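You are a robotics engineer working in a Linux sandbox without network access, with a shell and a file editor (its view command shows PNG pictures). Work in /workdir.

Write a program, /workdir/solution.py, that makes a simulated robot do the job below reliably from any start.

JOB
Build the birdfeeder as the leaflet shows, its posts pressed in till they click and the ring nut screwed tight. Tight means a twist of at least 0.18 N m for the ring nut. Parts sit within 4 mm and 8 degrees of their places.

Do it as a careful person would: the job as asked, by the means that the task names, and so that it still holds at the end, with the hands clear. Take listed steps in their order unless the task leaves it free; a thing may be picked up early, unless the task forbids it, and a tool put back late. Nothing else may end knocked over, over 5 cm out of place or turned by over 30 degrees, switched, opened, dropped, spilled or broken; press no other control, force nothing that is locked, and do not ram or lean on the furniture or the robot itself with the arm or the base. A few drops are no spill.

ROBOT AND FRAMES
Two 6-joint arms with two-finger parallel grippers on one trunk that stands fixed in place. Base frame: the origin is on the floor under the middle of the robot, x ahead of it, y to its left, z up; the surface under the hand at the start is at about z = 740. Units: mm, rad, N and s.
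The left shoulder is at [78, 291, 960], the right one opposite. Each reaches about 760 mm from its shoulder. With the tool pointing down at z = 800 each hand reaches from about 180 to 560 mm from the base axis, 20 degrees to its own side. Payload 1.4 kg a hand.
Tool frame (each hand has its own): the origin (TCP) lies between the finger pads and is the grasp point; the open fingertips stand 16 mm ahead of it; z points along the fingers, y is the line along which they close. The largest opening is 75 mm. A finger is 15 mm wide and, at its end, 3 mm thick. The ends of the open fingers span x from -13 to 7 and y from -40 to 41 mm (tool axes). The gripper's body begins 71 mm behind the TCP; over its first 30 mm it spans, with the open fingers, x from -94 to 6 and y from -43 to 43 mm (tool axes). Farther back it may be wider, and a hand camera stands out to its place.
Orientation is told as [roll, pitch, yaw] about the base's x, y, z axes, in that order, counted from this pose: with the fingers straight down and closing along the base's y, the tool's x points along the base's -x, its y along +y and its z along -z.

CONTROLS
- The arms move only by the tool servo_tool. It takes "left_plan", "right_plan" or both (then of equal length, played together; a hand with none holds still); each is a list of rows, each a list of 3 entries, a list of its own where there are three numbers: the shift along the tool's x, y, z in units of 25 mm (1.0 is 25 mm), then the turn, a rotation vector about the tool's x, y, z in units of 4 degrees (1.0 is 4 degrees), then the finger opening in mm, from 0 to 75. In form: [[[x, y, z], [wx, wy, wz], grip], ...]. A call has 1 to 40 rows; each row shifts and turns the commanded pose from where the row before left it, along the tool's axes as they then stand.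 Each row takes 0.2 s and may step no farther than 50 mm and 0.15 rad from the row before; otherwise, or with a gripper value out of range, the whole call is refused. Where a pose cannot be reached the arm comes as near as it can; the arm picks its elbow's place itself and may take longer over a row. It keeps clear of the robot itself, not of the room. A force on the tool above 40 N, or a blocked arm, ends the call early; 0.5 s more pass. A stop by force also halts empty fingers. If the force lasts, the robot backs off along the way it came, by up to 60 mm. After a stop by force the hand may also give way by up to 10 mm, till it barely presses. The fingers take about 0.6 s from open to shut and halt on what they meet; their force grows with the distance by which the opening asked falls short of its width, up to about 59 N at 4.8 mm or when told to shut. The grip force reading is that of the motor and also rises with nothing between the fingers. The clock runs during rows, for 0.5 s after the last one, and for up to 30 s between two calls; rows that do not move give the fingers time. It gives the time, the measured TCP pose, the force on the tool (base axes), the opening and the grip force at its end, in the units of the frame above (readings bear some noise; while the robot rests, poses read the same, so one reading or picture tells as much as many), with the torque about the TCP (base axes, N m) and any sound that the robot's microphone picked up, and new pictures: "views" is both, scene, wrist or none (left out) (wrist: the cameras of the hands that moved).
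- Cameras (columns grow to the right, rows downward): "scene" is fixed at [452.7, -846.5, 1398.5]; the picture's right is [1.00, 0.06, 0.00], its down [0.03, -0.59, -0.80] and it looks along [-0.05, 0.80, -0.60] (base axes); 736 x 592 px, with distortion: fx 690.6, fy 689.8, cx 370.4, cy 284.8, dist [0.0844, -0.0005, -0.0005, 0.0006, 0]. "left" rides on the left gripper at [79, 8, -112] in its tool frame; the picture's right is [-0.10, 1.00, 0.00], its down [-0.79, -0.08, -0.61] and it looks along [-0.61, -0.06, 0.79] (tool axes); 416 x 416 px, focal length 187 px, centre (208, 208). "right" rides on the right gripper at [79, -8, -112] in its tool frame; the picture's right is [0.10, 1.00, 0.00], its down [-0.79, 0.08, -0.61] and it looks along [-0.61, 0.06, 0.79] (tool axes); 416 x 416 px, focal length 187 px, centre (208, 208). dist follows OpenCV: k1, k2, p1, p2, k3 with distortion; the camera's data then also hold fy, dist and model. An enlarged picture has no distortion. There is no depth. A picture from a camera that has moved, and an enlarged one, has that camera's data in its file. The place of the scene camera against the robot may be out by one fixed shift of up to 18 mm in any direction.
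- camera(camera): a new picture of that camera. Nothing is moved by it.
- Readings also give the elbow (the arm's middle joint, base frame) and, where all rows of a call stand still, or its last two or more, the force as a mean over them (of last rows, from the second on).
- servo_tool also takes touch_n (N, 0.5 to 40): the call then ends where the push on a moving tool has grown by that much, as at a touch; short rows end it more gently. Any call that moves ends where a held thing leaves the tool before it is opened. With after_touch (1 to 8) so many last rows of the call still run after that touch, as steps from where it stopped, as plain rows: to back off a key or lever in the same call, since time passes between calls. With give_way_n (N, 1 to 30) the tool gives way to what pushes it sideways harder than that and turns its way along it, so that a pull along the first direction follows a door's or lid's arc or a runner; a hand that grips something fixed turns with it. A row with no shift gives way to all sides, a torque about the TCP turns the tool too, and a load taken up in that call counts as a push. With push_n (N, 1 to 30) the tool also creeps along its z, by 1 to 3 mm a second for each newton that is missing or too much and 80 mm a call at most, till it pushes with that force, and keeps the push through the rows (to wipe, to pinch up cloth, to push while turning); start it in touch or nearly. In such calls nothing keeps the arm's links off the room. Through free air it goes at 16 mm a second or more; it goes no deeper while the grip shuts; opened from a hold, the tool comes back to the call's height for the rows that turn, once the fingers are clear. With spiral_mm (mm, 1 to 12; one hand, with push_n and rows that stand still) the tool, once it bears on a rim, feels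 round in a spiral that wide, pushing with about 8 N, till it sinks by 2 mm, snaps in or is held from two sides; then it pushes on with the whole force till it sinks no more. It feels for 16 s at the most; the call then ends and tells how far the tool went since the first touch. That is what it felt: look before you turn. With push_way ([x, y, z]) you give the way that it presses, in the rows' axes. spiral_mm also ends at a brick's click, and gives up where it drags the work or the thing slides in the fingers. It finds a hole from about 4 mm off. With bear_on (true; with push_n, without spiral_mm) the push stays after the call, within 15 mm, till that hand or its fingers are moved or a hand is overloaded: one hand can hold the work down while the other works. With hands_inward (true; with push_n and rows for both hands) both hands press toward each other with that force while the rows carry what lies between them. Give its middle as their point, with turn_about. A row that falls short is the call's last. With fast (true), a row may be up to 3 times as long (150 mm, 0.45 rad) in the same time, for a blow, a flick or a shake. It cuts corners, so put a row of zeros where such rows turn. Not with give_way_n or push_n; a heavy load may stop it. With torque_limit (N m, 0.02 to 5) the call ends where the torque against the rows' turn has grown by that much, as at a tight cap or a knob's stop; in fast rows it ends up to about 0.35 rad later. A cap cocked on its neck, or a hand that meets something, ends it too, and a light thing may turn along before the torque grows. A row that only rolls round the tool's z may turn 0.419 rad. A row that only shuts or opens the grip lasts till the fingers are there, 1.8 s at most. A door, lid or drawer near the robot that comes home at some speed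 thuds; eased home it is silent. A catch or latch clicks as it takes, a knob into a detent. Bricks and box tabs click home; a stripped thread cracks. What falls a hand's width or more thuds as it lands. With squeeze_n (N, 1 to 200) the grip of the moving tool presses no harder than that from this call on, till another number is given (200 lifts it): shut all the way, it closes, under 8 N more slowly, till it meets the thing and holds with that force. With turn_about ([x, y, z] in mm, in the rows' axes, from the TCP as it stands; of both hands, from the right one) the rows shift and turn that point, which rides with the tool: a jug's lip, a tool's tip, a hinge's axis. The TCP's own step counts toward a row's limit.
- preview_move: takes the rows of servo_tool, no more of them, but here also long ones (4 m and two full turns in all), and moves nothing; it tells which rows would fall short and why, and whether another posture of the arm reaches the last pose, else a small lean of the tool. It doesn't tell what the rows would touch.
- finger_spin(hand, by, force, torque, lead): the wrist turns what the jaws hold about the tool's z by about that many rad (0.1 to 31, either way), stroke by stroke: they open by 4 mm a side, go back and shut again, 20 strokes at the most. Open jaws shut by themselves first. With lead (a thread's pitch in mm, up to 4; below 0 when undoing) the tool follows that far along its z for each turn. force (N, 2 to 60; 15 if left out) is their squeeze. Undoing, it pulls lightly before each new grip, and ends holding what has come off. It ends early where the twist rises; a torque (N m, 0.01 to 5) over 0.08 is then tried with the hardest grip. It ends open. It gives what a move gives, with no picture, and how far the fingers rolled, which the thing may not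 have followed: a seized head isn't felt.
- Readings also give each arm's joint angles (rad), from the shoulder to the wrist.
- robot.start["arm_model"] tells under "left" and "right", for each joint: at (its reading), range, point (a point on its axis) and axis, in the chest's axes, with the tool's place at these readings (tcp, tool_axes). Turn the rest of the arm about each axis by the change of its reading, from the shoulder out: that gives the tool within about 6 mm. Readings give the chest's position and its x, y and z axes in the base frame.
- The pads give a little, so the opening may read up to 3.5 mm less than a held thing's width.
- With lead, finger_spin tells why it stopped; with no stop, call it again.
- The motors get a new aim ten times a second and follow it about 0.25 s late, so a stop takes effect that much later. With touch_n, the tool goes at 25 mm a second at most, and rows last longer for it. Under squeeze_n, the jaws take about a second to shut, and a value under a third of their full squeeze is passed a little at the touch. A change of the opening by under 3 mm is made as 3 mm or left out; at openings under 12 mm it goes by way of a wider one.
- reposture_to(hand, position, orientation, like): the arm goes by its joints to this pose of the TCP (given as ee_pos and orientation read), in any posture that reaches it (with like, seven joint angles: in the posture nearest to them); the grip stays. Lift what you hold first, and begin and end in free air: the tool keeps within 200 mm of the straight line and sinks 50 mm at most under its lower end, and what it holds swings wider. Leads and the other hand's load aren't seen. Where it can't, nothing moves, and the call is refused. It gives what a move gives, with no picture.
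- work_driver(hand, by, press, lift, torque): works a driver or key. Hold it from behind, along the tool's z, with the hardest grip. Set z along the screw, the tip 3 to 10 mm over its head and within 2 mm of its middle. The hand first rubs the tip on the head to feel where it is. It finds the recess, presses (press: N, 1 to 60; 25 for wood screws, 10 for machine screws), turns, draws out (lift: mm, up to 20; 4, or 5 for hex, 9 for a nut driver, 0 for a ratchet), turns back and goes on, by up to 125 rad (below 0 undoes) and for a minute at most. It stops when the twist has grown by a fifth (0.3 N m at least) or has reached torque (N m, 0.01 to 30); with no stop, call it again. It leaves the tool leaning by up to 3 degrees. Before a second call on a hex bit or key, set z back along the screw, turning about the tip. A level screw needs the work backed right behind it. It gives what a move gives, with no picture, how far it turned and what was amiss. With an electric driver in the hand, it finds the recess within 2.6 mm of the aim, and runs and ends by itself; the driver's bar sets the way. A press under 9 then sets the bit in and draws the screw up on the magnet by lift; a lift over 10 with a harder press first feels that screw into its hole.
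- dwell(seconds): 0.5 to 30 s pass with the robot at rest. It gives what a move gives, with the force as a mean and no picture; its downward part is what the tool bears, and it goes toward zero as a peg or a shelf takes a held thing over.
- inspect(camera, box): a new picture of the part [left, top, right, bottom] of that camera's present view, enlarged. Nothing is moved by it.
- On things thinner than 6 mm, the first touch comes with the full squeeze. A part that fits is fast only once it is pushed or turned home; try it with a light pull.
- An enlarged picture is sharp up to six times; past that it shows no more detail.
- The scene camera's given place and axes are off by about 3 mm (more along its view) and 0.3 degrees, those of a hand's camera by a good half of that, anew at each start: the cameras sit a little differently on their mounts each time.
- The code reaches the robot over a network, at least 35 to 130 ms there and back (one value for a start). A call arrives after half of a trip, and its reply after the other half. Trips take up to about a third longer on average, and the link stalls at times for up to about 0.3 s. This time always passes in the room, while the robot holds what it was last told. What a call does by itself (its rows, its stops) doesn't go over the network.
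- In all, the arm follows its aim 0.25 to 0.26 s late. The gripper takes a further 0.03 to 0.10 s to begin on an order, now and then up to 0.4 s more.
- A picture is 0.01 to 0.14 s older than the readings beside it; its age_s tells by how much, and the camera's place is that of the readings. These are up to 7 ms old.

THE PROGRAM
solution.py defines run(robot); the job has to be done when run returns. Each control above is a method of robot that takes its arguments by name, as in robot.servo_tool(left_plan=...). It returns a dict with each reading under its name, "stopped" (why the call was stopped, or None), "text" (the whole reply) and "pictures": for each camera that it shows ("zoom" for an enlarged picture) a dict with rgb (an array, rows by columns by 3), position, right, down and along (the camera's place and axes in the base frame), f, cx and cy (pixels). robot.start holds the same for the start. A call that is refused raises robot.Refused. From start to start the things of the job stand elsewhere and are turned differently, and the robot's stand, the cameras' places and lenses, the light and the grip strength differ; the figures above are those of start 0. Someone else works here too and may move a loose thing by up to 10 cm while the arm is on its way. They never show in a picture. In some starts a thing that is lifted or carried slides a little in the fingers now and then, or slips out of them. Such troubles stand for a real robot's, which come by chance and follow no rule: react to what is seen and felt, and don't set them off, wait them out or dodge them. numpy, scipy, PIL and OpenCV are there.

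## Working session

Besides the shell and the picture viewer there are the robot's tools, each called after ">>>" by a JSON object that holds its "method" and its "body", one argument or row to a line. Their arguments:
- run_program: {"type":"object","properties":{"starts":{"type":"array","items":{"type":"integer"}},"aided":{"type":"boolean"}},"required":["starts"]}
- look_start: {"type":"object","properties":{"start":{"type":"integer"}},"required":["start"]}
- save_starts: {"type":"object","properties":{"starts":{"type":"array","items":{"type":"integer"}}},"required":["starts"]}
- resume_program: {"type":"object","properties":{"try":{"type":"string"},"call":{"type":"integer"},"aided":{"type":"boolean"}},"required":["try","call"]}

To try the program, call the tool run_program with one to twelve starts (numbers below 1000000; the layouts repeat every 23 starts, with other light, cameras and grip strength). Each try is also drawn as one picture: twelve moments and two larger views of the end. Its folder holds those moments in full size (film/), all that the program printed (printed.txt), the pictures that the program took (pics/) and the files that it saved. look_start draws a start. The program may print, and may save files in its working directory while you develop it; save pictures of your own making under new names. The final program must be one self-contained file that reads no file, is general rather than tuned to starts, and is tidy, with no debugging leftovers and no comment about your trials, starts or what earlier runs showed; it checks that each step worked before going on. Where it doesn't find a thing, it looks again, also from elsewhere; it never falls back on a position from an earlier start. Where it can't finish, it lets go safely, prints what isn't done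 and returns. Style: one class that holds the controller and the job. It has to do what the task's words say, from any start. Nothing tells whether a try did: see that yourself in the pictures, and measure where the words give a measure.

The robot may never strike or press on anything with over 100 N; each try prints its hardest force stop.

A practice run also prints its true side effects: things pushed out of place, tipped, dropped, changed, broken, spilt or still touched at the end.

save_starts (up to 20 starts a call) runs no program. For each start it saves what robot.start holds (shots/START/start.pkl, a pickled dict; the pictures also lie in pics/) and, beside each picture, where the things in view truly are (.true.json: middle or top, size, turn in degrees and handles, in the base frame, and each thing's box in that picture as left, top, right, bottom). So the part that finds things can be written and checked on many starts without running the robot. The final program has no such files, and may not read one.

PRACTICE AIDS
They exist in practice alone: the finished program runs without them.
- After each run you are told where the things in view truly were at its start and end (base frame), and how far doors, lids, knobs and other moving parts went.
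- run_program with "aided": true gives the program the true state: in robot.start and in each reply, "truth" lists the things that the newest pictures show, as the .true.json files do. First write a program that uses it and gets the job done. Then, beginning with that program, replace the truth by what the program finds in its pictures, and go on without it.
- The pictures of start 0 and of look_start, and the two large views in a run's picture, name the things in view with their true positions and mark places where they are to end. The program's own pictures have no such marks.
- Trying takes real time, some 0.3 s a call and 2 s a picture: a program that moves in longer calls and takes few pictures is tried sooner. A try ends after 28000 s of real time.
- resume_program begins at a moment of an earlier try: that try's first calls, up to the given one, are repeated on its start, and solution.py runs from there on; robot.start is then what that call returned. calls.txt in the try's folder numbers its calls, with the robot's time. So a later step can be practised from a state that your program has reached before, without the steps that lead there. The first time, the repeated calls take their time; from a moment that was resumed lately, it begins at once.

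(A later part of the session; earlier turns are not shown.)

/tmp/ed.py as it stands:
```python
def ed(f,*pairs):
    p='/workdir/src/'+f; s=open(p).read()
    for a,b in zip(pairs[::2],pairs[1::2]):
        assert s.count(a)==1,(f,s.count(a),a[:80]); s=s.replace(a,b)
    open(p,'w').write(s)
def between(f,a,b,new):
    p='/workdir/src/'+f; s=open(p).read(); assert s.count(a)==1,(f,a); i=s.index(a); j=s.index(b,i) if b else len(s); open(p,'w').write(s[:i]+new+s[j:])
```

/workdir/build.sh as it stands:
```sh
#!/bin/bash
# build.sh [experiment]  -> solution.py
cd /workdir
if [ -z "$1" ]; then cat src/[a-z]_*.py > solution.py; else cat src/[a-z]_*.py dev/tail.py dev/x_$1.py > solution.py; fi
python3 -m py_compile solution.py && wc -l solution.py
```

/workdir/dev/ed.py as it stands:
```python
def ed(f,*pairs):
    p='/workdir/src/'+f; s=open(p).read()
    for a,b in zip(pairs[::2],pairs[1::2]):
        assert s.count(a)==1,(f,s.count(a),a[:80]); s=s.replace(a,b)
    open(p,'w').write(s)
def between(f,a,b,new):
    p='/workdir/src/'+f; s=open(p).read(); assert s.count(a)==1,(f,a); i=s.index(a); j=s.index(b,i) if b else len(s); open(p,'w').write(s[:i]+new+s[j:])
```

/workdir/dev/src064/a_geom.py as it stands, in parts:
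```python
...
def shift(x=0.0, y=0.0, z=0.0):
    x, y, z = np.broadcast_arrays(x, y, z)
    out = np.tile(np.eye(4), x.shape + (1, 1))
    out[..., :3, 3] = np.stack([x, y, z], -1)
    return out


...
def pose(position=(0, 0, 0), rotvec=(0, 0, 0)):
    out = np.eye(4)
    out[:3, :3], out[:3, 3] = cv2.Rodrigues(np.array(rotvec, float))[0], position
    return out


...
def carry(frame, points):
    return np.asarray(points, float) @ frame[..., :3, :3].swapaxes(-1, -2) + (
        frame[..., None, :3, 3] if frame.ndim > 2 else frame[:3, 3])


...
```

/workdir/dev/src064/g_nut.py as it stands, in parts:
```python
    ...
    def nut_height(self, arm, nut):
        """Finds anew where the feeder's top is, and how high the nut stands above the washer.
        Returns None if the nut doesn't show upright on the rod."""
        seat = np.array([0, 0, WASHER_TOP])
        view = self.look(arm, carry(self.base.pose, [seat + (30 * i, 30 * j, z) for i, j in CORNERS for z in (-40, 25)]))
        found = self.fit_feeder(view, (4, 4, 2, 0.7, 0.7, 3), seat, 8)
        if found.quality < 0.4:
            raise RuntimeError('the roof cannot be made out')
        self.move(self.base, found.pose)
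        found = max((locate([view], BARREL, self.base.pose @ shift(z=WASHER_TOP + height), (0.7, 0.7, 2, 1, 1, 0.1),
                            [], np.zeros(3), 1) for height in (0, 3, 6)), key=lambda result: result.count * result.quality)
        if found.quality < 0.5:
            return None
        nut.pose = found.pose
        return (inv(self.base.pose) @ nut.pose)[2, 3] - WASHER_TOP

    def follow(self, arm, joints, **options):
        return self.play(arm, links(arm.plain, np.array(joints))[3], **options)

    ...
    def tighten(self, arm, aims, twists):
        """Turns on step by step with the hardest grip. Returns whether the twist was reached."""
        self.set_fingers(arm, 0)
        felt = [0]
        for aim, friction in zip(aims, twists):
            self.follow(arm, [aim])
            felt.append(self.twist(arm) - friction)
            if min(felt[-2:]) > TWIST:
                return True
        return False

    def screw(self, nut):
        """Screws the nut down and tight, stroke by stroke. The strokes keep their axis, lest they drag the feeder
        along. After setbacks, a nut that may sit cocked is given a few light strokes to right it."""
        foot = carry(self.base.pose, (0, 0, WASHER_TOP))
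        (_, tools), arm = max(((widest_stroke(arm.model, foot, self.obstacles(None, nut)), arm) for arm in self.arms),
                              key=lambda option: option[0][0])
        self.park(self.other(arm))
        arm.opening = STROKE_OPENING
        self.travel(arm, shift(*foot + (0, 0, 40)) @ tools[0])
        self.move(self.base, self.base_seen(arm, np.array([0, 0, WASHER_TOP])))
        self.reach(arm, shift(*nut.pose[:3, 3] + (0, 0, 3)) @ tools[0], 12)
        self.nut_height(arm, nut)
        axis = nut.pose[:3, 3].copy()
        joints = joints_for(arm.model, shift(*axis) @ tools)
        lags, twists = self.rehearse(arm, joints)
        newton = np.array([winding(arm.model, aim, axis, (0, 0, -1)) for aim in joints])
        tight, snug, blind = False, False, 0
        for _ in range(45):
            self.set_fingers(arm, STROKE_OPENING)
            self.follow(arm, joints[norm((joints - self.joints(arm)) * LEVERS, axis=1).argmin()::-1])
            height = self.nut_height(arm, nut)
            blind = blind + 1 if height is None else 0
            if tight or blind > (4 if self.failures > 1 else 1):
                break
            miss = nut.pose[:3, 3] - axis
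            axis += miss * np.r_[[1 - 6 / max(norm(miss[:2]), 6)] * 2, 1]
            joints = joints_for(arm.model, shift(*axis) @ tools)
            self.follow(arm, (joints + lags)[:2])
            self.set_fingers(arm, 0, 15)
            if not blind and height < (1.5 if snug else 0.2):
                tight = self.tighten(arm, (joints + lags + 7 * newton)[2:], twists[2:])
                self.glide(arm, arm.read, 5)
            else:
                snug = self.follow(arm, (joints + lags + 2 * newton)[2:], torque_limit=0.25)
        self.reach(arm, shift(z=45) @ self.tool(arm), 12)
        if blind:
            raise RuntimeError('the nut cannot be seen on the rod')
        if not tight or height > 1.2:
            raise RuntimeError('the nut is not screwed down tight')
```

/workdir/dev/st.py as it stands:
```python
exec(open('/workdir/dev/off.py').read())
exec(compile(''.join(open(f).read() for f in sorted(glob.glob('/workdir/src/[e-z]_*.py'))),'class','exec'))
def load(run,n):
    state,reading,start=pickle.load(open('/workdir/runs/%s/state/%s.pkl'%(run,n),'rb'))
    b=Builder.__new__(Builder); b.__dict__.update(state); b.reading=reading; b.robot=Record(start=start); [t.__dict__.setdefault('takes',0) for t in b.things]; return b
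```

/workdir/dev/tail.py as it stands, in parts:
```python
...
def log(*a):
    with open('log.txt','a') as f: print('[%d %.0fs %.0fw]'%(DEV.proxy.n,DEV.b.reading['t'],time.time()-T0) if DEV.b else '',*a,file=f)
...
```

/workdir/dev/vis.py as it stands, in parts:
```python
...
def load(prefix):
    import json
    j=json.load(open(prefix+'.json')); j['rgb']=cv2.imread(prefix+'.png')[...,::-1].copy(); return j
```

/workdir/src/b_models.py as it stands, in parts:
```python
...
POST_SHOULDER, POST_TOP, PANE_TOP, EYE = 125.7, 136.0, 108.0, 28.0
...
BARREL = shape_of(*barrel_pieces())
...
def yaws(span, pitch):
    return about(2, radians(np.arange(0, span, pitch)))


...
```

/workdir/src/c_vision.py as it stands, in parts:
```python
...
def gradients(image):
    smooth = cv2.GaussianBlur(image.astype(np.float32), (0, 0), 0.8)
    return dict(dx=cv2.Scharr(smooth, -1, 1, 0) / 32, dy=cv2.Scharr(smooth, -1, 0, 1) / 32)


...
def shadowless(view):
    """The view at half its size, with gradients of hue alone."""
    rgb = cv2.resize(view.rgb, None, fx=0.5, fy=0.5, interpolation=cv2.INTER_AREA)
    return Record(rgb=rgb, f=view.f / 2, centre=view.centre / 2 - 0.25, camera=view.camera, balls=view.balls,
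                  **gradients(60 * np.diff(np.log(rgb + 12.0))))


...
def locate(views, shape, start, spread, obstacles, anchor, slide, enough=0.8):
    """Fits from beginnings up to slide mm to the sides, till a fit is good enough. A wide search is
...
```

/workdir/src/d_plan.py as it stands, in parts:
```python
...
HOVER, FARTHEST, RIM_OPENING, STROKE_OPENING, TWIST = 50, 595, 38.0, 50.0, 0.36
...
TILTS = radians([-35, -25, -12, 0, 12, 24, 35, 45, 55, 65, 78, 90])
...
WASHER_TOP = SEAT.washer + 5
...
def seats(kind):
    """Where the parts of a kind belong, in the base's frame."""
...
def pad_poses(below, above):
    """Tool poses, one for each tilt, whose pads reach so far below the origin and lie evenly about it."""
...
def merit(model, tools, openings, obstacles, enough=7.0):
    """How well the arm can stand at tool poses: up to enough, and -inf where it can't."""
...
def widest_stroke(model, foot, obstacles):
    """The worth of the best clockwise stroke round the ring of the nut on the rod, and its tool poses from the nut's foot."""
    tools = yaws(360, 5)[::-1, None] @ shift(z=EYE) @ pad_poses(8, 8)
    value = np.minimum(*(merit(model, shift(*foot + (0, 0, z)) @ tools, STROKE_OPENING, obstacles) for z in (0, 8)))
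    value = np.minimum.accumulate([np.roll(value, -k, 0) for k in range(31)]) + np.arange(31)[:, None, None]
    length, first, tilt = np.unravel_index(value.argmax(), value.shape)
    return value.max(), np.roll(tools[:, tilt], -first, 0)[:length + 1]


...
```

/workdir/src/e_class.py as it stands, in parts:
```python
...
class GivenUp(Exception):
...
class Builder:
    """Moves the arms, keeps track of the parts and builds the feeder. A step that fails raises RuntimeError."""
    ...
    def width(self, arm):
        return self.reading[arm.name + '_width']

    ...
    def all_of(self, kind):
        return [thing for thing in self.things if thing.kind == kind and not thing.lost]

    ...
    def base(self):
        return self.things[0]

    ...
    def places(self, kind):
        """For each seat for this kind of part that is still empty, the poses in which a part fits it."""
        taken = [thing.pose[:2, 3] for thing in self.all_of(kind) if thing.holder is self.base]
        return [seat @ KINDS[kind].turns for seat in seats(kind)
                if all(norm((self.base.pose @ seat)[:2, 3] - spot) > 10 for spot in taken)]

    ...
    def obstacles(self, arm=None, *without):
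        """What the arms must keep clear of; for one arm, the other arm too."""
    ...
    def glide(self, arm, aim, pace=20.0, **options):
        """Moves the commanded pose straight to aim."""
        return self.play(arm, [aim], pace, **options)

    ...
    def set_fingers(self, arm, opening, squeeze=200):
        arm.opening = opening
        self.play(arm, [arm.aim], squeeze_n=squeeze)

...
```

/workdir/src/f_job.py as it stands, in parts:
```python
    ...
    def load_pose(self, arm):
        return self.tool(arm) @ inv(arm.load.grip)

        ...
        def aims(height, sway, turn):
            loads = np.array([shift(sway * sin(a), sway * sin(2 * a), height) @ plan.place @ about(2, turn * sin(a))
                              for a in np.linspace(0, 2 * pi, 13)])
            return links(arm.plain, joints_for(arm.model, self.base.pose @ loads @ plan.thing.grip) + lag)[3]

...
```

View /workdir/pics/a.png

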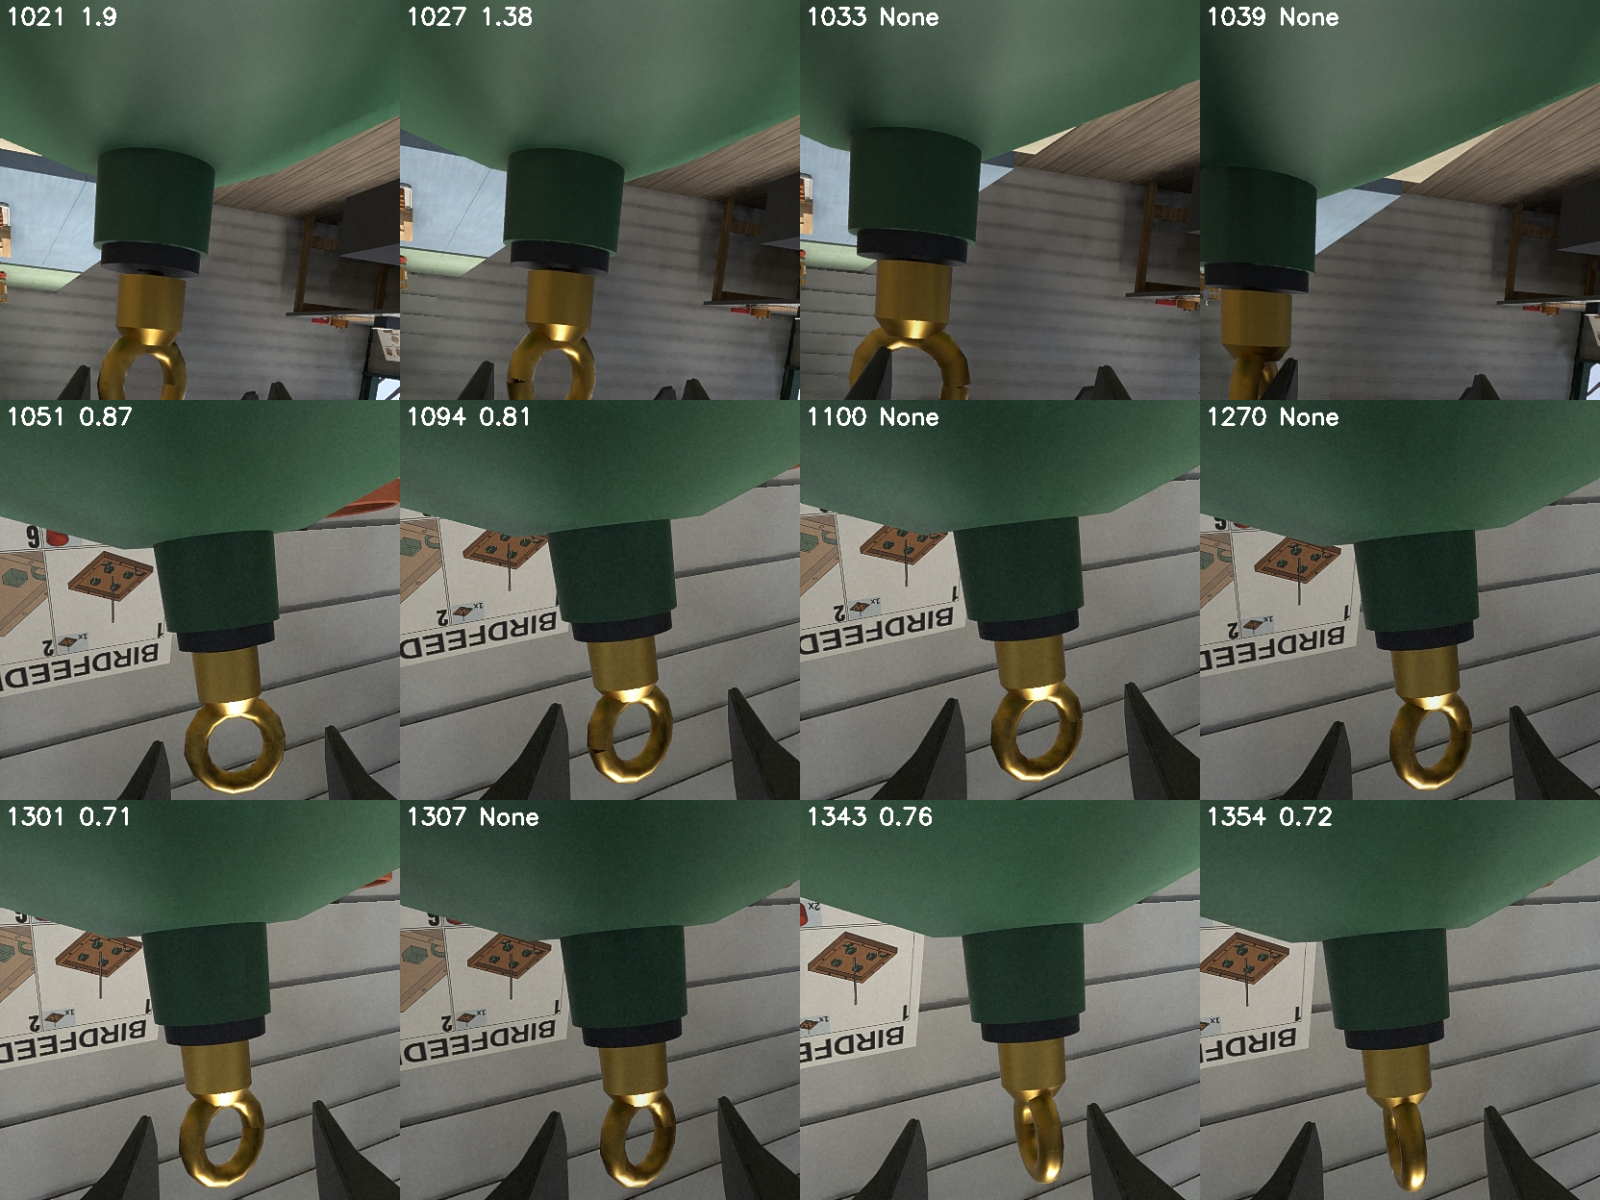

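```bash
cd /workdir; cat > /tmp/t5.py <<'E'
exec(open('/workdir/dev/rp.py').read())
import os
def ld(f):
    d=pickle.load(open(f,'rb')); rgb=cv2.imdecode(d['png'],1); return d,Record(rgb=rgb,f=d['f'],centre=d['centre'],camera=d['camera'],balls=d['balls'],**gradients(rgb))
for run in ('064_start40','064_start76','064_start41'):
  ns=[(int(l[1:].split()[0]),l.split()[4]) for l in open('runs/%s/log.txt'%run) if '  h ' in l]
  for n,h in (ns[8:] if run[-1]=='0' else ns[::3]):
    d,v=ld(sorted(glob.glob('runs/%s/v/%04d_fit_feeder*pkl'%(run,n)))[0]); out=[]
    for u,sp,slide in ((v,(0.7,0.7,2,1,1,.1),1),(v,(2,2,2,2,2,.1),2),(shadowless(v),(0.7,0.7,2,1,1,.1),1)):
        f=max((locate([u],BARREL,d['pose']@shift(z=WASHER_TOP+z),sp,[],np.zeros(3),slide) for z in(0,3,6)),key=worth)
        p=(inv(d['pose'])@f.pose)[:3,3]; out.append('q%.2f h%.2f r%.1f'%(f.quality,p[2]-WASHER_TOP,norm(p[:2])))
    print(n,h,'base q%.2f'%d['quality'],' | '.join(out))
E
python3 /tmp/t5.py
```

```text
1015 2.41 base q0.89 q0.88 h2.41 r0.9 | q0.88 h2.40 r0.9 | q0.56 h2.38 r0.5
1021 1.9 base q0.85 q0.91 h1.90 r0.9 | q0.92 h1.97 r1.0 | q0.60 h1.80 r0.5
1027 1.38 base q0.86 q0.79 h1.38 r0.9 | q0.79 h1.42 r0.9 | q0.58 h1.23 r0.5
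1033 None base q0.41 q0.31 h1.21 r0.0 | q0.32 h1.20 r1.7 | q0.14 h1.04 r0.0
1039 None base q0.46 q0.42 h4.45 r0.0 | q0.41 h6.97 r0.2 | q0.00 h0.00 r0.0
1051 0.87 base q0.85 q0.61 h0.87 r0.6 | q0.63 h0.89 r0.9 | q0.56 h0.66 r0.3
1082 0.97 base q0.95 q0.55 h0.97 r0.6 | q0.57 h1.01 r0.8 | q0.50 h0.85 r0.3
1088 0.8 base q0.95 q0.55 h0.80 r0.5 | q0.56 h0.65 r0.9 | q0.52 h0.68 r0.3
1094 0.81 base q0.93 q0.53 h0.81 r0.5 | q0.52 h0.61 r0.8 | q0.50 h0.74 r0.2
1100 None base q0.92 q0.44 h0.86 r0.2 | q0.42 h0.66 r0.6 | q0.45 h3.53 r0.2
1106 None base q0.94 q0.43 h0.88 r0.2 | q0.42 h0.63 r0.5 | q0.48 h3.40 r0.2
1270 None base q0.98 q0.47 h0.75 r0.3 | q0.44 h0.54 r0.6 | q0.50 h3.03 r0.1
1301 0.71 base q1.00 q0.50 h0.71 r0.3 | q0.47 h0.55 r0.6 | q0.52 h2.96 r0.2
1307 None base q1.00 q0.45 h0.77 r0.1 | q0.44 h0.52 r0.8 | q0.50 h0.70 r0.1
1313 None base q0.96 q0.48 h0.81 r0.1 | q0.49 h0.60 r0.1 | q0.55 h0.66 r0.1
1319 0.81 base q0.94 q0.52 h0.81 r0.1 | q0.48 h0.64 r0.1 | q0.53 h0.67 r0.1
1325 None base q0.93 q0.48 h0.74 r0.1 | q0.46 h0.52 r0.5 | q0.56 h0.65 r0.1
1331 0.86 base q0.96 q0.51 h0.86 r0.2 | q0.47 h0.70 r0.3 | q0.57 h0.79 r0.2
1337 0.74 base q0.88 q0.52 h0.74 r0.3 | q0.50 h0.58 r0.3 | q0.52 h0.67 r0.1
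1343 0.76 base q0.89 q0.55 h0.76 r0.3 | q0.48 h0.50 r0.4 | q0.58 h0.62 r0.1
1354 0.72 base q0.89 q0.50 h0.72 r0.1 | q0.50 h0.52 r0.4 | q0.53 h0.65 r0.1
831 5.92 base q0.65 q0.88 h5.92 r0.3 | q0.85 h6.24 r1.5 | q0.88 h5.58 r0.3
876 5.29 base q0.61 q0.68 h5.29 r0.2 | q0.90 h5.45 r1.0 | q0.85 h5.34 r0.3
894 None base q0.63 q0.47 h3.42 r0.2 | q0.88 h4.40 r2.7 | q0.85 h3.37 r0.4
912 1.87 base q0.55 q0.88 h1.87 r0.9 | q0.90 h1.95 r1.0 | q0.60 h1.71 r0.4
930 0.55 base q0.59 q0.88 h0.55 r1.0 | q0.88 h0.56 r1.0 | q0.60 h0.43 r0.5
907 5.73 base q0.70 q0.90 h5.73 r0.3 | q0.90 h5.75 r0.8 | q0.79 h5.80 r0.0
950 5.12 base q0.73 q0.90 h5.12 r0.4 | q0.90 h5.13 r0.6 | q0.81 h5.09 r0.1
968 3.6 base q0.70 q0.89 h3.60 r0.5 | q0.88 h3.53 r0.6 | q0.79 h3.52 r0.1
986 2.04 base q0.71 q0.95 h2.04 r0.6 | q0.90 h1.90 r0.7 | q0.70 h2.07 r0.1
1004 0.44 base q0.75 q0.87 h0.44 r0.6 | q0.85 h0.36 r0.7 | q0.64 h0.39 r0.2
1089 -0.09 base q0.81 q0.90 h-0.09 r0.8 | q0.88 h0.03 r1.1 | q0.87 h-0.25 r0.4
```

```bash
cd /workdir; cat > /tmp/t6.py <<'E'
exec(open('/workdir/dev/rp.py').read())
import os
for run in sorted(glob.glob('runs/064*')):
    ns=[int(l[1:].split()[0]) for l in open(run+'/log.txt') if 'CHECKPOINT placed nut' in l]
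    if not ns: continue
    b=load(run[5:],ns[-1]); nut=b.all_of('nut')[0]; foot=carry(b.base.pose,(0,0,WASHER_TOP)); ob=b.obstacles(None,nut); out=[]
    for arm in b.arms:
        tools = yaws(360, 5)[::-1, None] @ shift(z=EYE) @ pad_poses(8, 8)
        value = np.minimum(*(merit(arm.model, shift(*foot + (0, 0, z)) @ tools, STROKE_OPENING, ob) for z in (0, 8)))
        value = np.minimum.accumulate([np.roll(value, -k, 0) for k in range(31)]) + np.arange(31)[:, None, None]
        out.append(' '.join('%2d'%max(x,0) for x in value.max((0,1))[2:]))
    hs=[np.array(l[l.rindex('[')+1:-2].split(),float) for l in open(run+'/log.txt') if '  h ' in l]
    print(run[-2:],foot[:2].round(),' | '.join(out),'drift',(hs[min(12,len(hs)-1)]-hs[1]).round(),(hs[-1]-hs[1]).round())
print(np.degrees(TILTS[2:]))
E
python3 /tmp/t6.py
```

```text
36 [415.  84.]  6  0 24 32 33 34 34 34 31 12 |  0  0  0  0 21 26 30 31 30 12 drift [-5.  7.] [-8. 10.]
38 [467. 151.]  5  0 19 31 32 33 34 34 32 16 |  0  0  0  0  0  5 18 23 27 12 drift [ 5. -4.] [ 6. -9.]
40 [480.   8.]  0  0  0  0 23 28 31 31 31 13 |  0  0  0  0 22 27 30 32 31 12 drift [21. 14.] [43. 30.]
41 [477.  78.]  0  0  0 20 28 31 32 33 31 14 |  0  0  0  0  8 21 26 29 30 12 drift [-3.  4.] [34. 13.]
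43 [424.  20.]  0  0  0 22 28 31 32 33 31 12 |  0  0  0 21 28 31 32 33 31 12 drift [-4. -2.] [-4. -3.]
45 [474. 147.]  4  0 13 29 32 33 34 34 32 16 |  0  0  0  0  0  0 17 23 27 12 drift [-0. -3.] [ 4. -4.]
70 [506.  50.]  0  0  0  0 21 27 30 31 31 15 |  0  0  0  0  0 19 24 28 29 15 drift [-2.  1.] [-0.  5.]
73 [452. 138.]  3  0  8 28 32 33 33 33 31 14 |  0  0  0  0  0 13 21 25 28 11 drift [-2. -2.] [-8. -2.]
76 [349.  30.]  7  0 28 33 34 34 34 34 31 12 |  5  0 15 30 32 33 33 33 31 13 drift [-4. -2.] [-4. -1.]
78 [425. -66.]  0  0  0  3 23 28 31 31 31 12 |  3  0  0 26 30 32 33 33 30 14 drift [-4.  2.] [-10.  16.]
79 [358.  53.]  6  0 25 32 33 33 34 34 31 13 |  4  0  0 27 31 32 33 34 31 13 drift [ 2. -4.] [ 0. -8.]
[-12.   0.  12.  24.  35.  45.  55.  65.  78.  90.]
```

```bash
cd /workdir; awk '/ screw / {p=1} p' runs/064_start41/log.txt | grep -v "nut_height [lr]" | tail -24 | cut -c1-130; cat > /tmp/t7.py <<'E'
import pickle,numpy as np,glob
from types import SimpleNamespace
for run in sorted(glob.glob('runs/064*')):
    M=pickle.load(open(run+'/moves.pkl','rb')); n0=[int(l[1:].split()[0]) for l in open(run+'/log.txt') if '] screw nut' in l]
    if not n0: continue
    on=False; out=[]
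    for m in M:
        if m['n']<n0[0]: continue
        side='left' if 'left_plan' in m['k'] else 'right'; g=m['k'][side+'_plan'][0][2]
        if m['k'].get('squeeze_n')==200 and g==0: on=True; out.append('| w%.1f'%m['r'][side+'_width'])
        if g>0: on=False
        if on: out.append('%.2f'%m['r'][side+'_torque'][2])
    print(run[-2:],' '.join(out))
E
python3 /tmp/t7.py
```

```text
[1046 1560s 2698w]    reply {'stopped': 'stopped in row 1 (left hand): the held thing left the tool; the commanded pose is now the
[1076 1591s 2743w]   fit fit_feeder capped q0.24 25 [ 5.63 -8.93  0.89 -0.14 -0.1  -0.13]
[1076 1591s 2743w] nut_height RAISED the roof cannot be made out
[1076 1591s 2743w] screw RAISED the roof cannot be made out
[1076 1591s 2743w] CHECKPOINT trouble
[1078 1591s 2744w] TROUBLE the roof cannot be made out []
[1079 1593s 2746w] find_base left
[1081 1599s 2759w]   fit find_base base q0.30 299 [ 48.5  -17.76  -0.64  -0.46  -0.63  -2.43]
[1083 1609s 2776w]   fit locate base q0.57 553 [ 0.49 -2.77 -0.86 -0.32  0.3  -7.89]
[1083 1609s 2776w]   fit find_base base q0.57 553 [ 33.7    4.03   2.31   0.86   0.07 -13.24]
[1085 1621s 2792w]   fit locate base q0.80 938 [-9.24 11.9   2.29  0.04  0.32 -7.6 ]
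[1085 1621s 2792w]   fit find_base base q0.80 938 [ 35.48  -2.41  -0.23   0.08  -0.2  -15.32]
[1085 1621s 2792w]   -> None
[1085 1621s 2792w] screw nut
[1087 1636s 2802w]   fit fit_feeder capped q0.77 106 [-1.47  0.21 -0.91  0.1   0.18  0.17]
[1089 1638s 2804w]   fit fit_feeder capped q0.81 67 [-0.86 -0.92  1.3  -0.19  0.02 -0.  ]
[1089 1638s 2804w]   h -0.09 [512.23  96.89]
[1121 1669s 2825w]   fit fit_feeder capped q0.80 66 [-0.15 -0.27 -0.76 -0.03  0.04 -0.  ]
[1121 1669s 2826w]   h -0.15 [512.08  96.62]
[1130 1680s 2846w]   fit fit_feeder capped q0.80 66 [ 0.16 -0.54  0.42 -0.16 -0.01  0.  ]
[1130 1680s 2846w]   h -0.14 [512.24  96.08]
[1131 1682s 2847w] withdraw
[1132 1686s 2849w] END []
[1132 1686s 2849w] CHECKPOINT end
36 | w6.5 0.16 0.37 0.37 0.42 0.41 0.26
38 | w6.2 -0.03 0.04 0.05 0.04 0.09 0.09 0.09 0.11 0.06 0.06 0.12 0.13 0.11 0.13 0.10 0.18 0.14 0.18 0.21 0.19 0.27 0.24 0.23 0.33 0.35 0.34 0.39 0.36 0.10
40 | w8.2 -0.35 -0.20 0.20 0.42 0.56 0.36
41 | w6.8 0.00 0.06 0.09 0.04 0.10 0.08 0.07 0.07 0.08 0.05 0.06 0.08 0.11 0.10 0.09 0.14 0.14 0.15 0.21 0.18 0.23 0.25 0.29 0.34 0.36 0.39 0.44 0.30 | w0.0 -0.02 0.00 0.03 0.06 0.06 0.08 0.03 0.04 0.02 0.04 0.08 0.07 0.06 0.07 0.02 0.08 0.05 0.06 0.03 0.06 0.08 0.10 0.03 0.04 0.05 0.04 0.05 0.00 | w6.5 0.37 0.58 0.57 0.38
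43 | w6.6 0.09 0.39 0.33 0.49 0.56 0.29
45 | w6.2 -0.07 0.08 0.04 0.10 0.11 0.09 0.10 0.14 0.13 0.15 0.17 0.25 0.27 0.27 0.29 0.33 0.32 0.33 0.39 0.47 0.49 0.09
70 | w6.1 0.08 0.08 0.07 0.10 0.09 0.07 0.04 0.05 0.10 0.09 0.11 0.17 0.17 0.12 0.18 0.24 0.22 0.24 0.29 0.35 0.36 0.30 0.38 0.46 0.48 0.20
73 | w6.4 -0.01 0.02 0.06 0.06 0.09 0.06 0.11 0.07 0.04 0.04 0.04 0.03 0.07 0.10 0.13 0.08 0.14 0.15 0.09 0.21 0.23 0.24 0.31 0.36 0.31 0.27 0.42 0.32 | w9.7 0.67 0.68 0.76 0.42
76 | w6.5 -0.07 0.07 0.03 0.08 0.07 0.12 0.12 0.18 0.14 0.21 0.28 0.30 0.29 0.39 0.36 0.41 0.44 0.50 0.18
78 | w0.4 0.00 0.05 0.02 0.01 0.05 0.02 0.03 0.04 0.05 0.05 0.04 0.05 0.02 0.06 0.07 0.08 0.08 0.08 0.06 0.06 0.10 0.07 0.10 0.08 0.04 -0.03 0.05 0.01 | w6.3 0.05 0.04 0.03 0.08 0.08 0.13 0.10 0.14 0.10 0.17 0.18 0.22 0.21 0.24 0.27 0.35 0.28 0.31 0.42 0.40 0.41 0.38 0.55 0.47 0.11
79 | w6.3 -0.03 0.04 0.06 0.07 0.06 0.12 0.08 0.08 0.05 0.04 0.09 0.03 0.15 0.11 0.07 0.07 0.08 0.07 0.05 0.02 0.04 -0.01 0.03 0.11 0.14 0.13 0.10 0.13 0.11 | w6.6 0.36 0.53 0.64 0.24
```

```bash
cd /workdir; cat > /tmp/t7.py <<'E'
import pickle,numpy as np,glob
for run in sorted(glob.glob('runs/06[24]*')):
    try: M=pickle.load(open(run+'/moves.pkl','rb'))
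    except Exception: continue
    n0=[int(l[1:].split()[0]) for l in open(run+'/log.txt') if '] screw nut' in l]
    if not n0: continue
    out=[]
    for m,m2 in zip(M,M[1:]):
        if m['n']<n0[0]: continue
        side='left' if 'left_plan' in m['k'] else 'right'
        if m['k'].get('squeeze_n')==15: out.append('%d/%d'%(round(m['r'][side+'_width']),round(m2['r'][side+'_width'])))
    print(run[-2:],' '.join(out))
E
python3 /tmp/t7.py
```

```text
12 
13 
14 
16 
19 
20 
21 
35 
36 6/6 6/6 6/6 7/7 7/7 7/7 6/6 6/6 6/6 6/6 7/7 6/6 6/6
38 29/29 6/6 6/6 7/7 6/6 7/6 7/7 6/6 7/7 7/7 6/6 7/7 6/6
40 6/6 6/6 6/6 6/6 7/7 6/6 6/6 7/7 6/7 8/8 8/0 29/29 6/6 6/6 25/7 24/8 21/10 19/13 17/16 15/19 11/22 6/6 8/8
41 29/29 6/6 6/6 6/6 6/6 7/7 6/6 6/6 6/6 6/6 7/7 6/6 7/7 23/0 18/6
43 7/7 6/6 7/7 6/6 6/6 6/6 6/6 6/6 6/6 6/6 7/7 7/7 22/7
45 22/6 6/6 6/6 6/6 6/6 6/6 6/6 6/6 6/6 6/6 6/6 6/6 6/6
70 26/6 7/7 7/7 7/7 6/6 6/6 6/6 6/6 6/6 6/6 15/6 6/6 6/6
73 29/29 6/6 8/6 11/6 7/7 15/6 6/6 9/7 7/7 15/6 7/7 6/6 7/6 24/10
76 20/6 6/6 6/6 6/6 6/6 6/6 6/6 6/6 6/6 6/6 6/6 6/6 6/6
78 18/6 6/6 6/6 6/6 6/6 6/6 6/6 6/6 6/6 6/6 6/6 6/6 0/0 6/6
79 7/6 7/7 6/6 6/6 7/7 6/6 7/7 6/6 7/6 6/6 6/6 6/6 22/7
```

```bash
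cd /workdir; cat > /tmp/e.py <<'E'
exec(open('/workdir/dev/ed.py').read())
ed('g_nut.py','''        for aim, friction in zip(aims, twists):
            self.follow(arm, [aim])
''','''        for aim, friction in zip(aims, twists):
            if self.width(arm) < 3:
                break
            self.follow(arm, [aim])
''',
'''        tight, snug, blind = False, False, 0
''','''        tight, snug, blind, heights, slack = False, False, 0, [np.inf], 6
''',
'''            axis += miss * np.r_[[1 - 6 / max(norm(miss[:2]), 6)] * 2, 1]
''','''            axis += miss * np.r_[[1 - slack / max(norm(miss[:2]), 6)] * 2, 1]
            if norm((axis - foot)[:2]) > 18:
                raise RuntimeError('the feeder has slid')
''',
'''            if not blind and height < (1.5 if snug else 0.2):
''','''            if not blind and height < (1.5 if snug or height > heights[-1] - 0.15 else 0.2):
''',
'''torque_limit=0.25)
''','''torque_limit=0.25)
            heights += [] if blind else [height]
            slack = 6 if self.width(arm) > 3 else 0
''',
'''(0.7, 0.7, 2, 1, 1, 0.1),
                            [], np.zeros(3), 1) for height in (0, 3, 6)), key=lambda result: result.count * result.quality)
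        if found.quality < 0.5:''','''(1, 1, 2, 1, 1, 0.1),
                            [], np.zeros(3), 1) for height in (0, 3, 6)), key=worth)
        if found.quality < 0.45:''')
ed('g_nut.py','tight, snug, blind, heights, slack = False, False, 0, [np.inf], 6','tight, snug, blind, before, slack = False, False, 0, np.inf, 6',
'heights[-1] - 0.15','before - 0.15','''            heights += [] if blind else [height]
            slack = 6 if self.width(arm) > 3 else 0
''','''            before, slack = before if blind else height, 6 if self.width(arm) > 3 else 0
''',
'''along. After setbacks, a nut that may sit cocked is given a few light strokes to right it."""''',
'''along, unless the fingers miss the ring. After setbacks, a nut that may sit cocked is given a few light
        strokes to right it."""''')
ed('d_plan.py','''    """The worth of the best clockwise stroke round the ring of the nut on the rod, and its tool poses from the nut's foot."""
''','''    """The worth of the best clockwise stroke round the ring of the nut on the rod, and its tool poses from
    the nut's foot. The camera should stay above the nut."""
''','''    length, first, tilt = np.unravel''','''    value -= 20 * np.maximum(TILTS - radians(55), 0)
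    length, first, tilt = np.unravel''')
E
python3 /tmp/e.py; sed -n 42,92p src/g_nut.py
```

```text
            self.follow(arm, [aim])
            felt.append(self.twist(arm) - friction)
            if min(felt[-2:]) > TWIST:
                return True
        return False

    def screw(self, nut):
        """Screws the nut down and tight, stroke by stroke. The strokes keep their axis, lest they drag the feeder
        along, unless the fingers miss the ring. After setbacks, a nut that may sit cocked is given a few light
        strokes to right it."""
        foot = carry(self.base.pose, (0, 0, WASHER_TOP))
        (_, tools), arm = max(((widest_stroke(arm.model, foot, self.obstacles(None, nut)), arm) for arm in self.arms),
                              key=lambda option: option[0][0])
        self.park(self.other(arm))
        arm.opening = STROKE_OPENING
        self.travel(arm, shift(*foot + (0, 0, 40)) @ tools[0])
        self.move(self.base, self.base_seen(arm, np.array([0, 0, WASHER_TOP])))
        self.reach(arm, shift(*nut.pose[:3, 3] + (0, 0, 3)) @ tools[0], 12)
        self.nut_height(arm, nut)
        axis = nut.pose[:3, 3].copy()
        joints = joints_for(arm.model, shift(*axis) @ tools)
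        lags, twists = self.rehearse(arm, joints)
        newton = np.array([winding(arm.model, aim, axis, (0, 0, -1)) for aim in joints])
        tight, snug, blind, before, slack = False, False, 0, np.inf, 6
        for _ in range(45):
            self.set_fingers(arm, STROKE_OPENING)
            self.follow(arm, joints[norm((joints - self.joints(arm)) * LEVERS, axis=1).argmin()::-1])
            height = self.nut_height(arm, nut)
            blind = blind + 1 if height is None else 0
            if tight or blind > (4 if self.failures > 1 else 1):
                break
            miss = nut.pose[:3, 3] - axis
            axis += miss * np.r_[[1 - slack / max(norm(miss[:2]), 6)] * 2, 1]
            if norm((axis - foot)[:2]) > 18:
                raise RuntimeError('the feeder has slid')
            joints = joints_for(arm.model, shift(*axis) @ tools)
            self.follow(arm, (joints + lags)[:2])
            self.set_fingers(arm, 0, 15)
            if not blind and height < (1.5 if snug or height > before - 0.15 else 0.2):
                tight = self.tighten(arm, (joints + lags + 7 * newton)[2:], twists[2:])
                self.glide(arm, arm.read, 5)
            else:
                snug = self.follow(arm, (joints + lags + 2 * newton)[2:], torque_limit=0.25)
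            before, slack = before if blind else height, 6 if self.width(arm) > 3 else 0
        self.reach(arm, shift(z=45) @ self.tool(arm), 12)
        if blind:
            raise RuntimeError('the nut cannot be seen on the rod')
        if not tight or height > 1.2:
            raise RuntimeError('the nut is not screwed down tight')
```

```bash
cd /workdir; tail -3 runs/064_start45/log.txt | cut -c1-120; cat dev/x_job.py > dev/x_stress.py; cat >> dev/x_stress.py <<'E'
RNG=np.random.default_rng()
DROPS={k:(RNG.integers(len(seats(k))),f) for k,p,f in [('post',1,RNG.uniform(0.15,1)),('pane',0.5,0),('cone',.3,RNG.uniform(0,.8)),('cup',.4,RNG.uniform(0,1)),('perch',.4,RNG.uniform(0,1)),('frame',.4,RNG.uniform(0,.9)),('roof',.4,RNG.uniform(0,.9)),('washer',.5,RNG.uniform(0,1)),('nut',.6,RNG.uniform(0,1))] if RNG.random()<p}
_travel=Builder.travel; _play=Builder.play
def travel(b,arm,tool):
    k=arm.load and arm.load.kind
    if k in DROPS and len(seats(k))-len(b.places(k))==DROPS[k][0]:
        f=DROPS.pop(k)[1]
        def play(arm,aims,*a,**kw):
            if len(aims)<2: return _play(b,arm,aims,*a,**kw)
            del b.play
            if int(f*len(aims)): _play(b,arm,aims[:int(f*len(aims))])
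            log('DROP',k,round(f,2),b.load_pose(arm)[:3,3],'base',b.base.pose[:2,3])
            b.set_fingers(arm,min(b.width(arm)+20,75)); b.play(arm,[arm.aim]*3); b.glide(arm,shift(z=15)@arm.aim); b.set_fingers(arm,0); b.play(arm,[arm.aim]*2)
            return True
        b.play=play
    try: return _travel(b,arm,tool)
    finally: b.__dict__.pop('play',None)
Builder.travel=travel
_r2=Builder.recover
def recover(b):
    e=str(sys.exc_info()[1]); _r2(b)
    if 'cannot be found' in e and b.failures>1: raise GivenUp()
Builder.recover=recover
E
./build.sh stress
```

```text
RuntimeError: the right arm was stopped on its way

[964 1443s 2480w] CHECKPOINT exc
2499 solution.py
```

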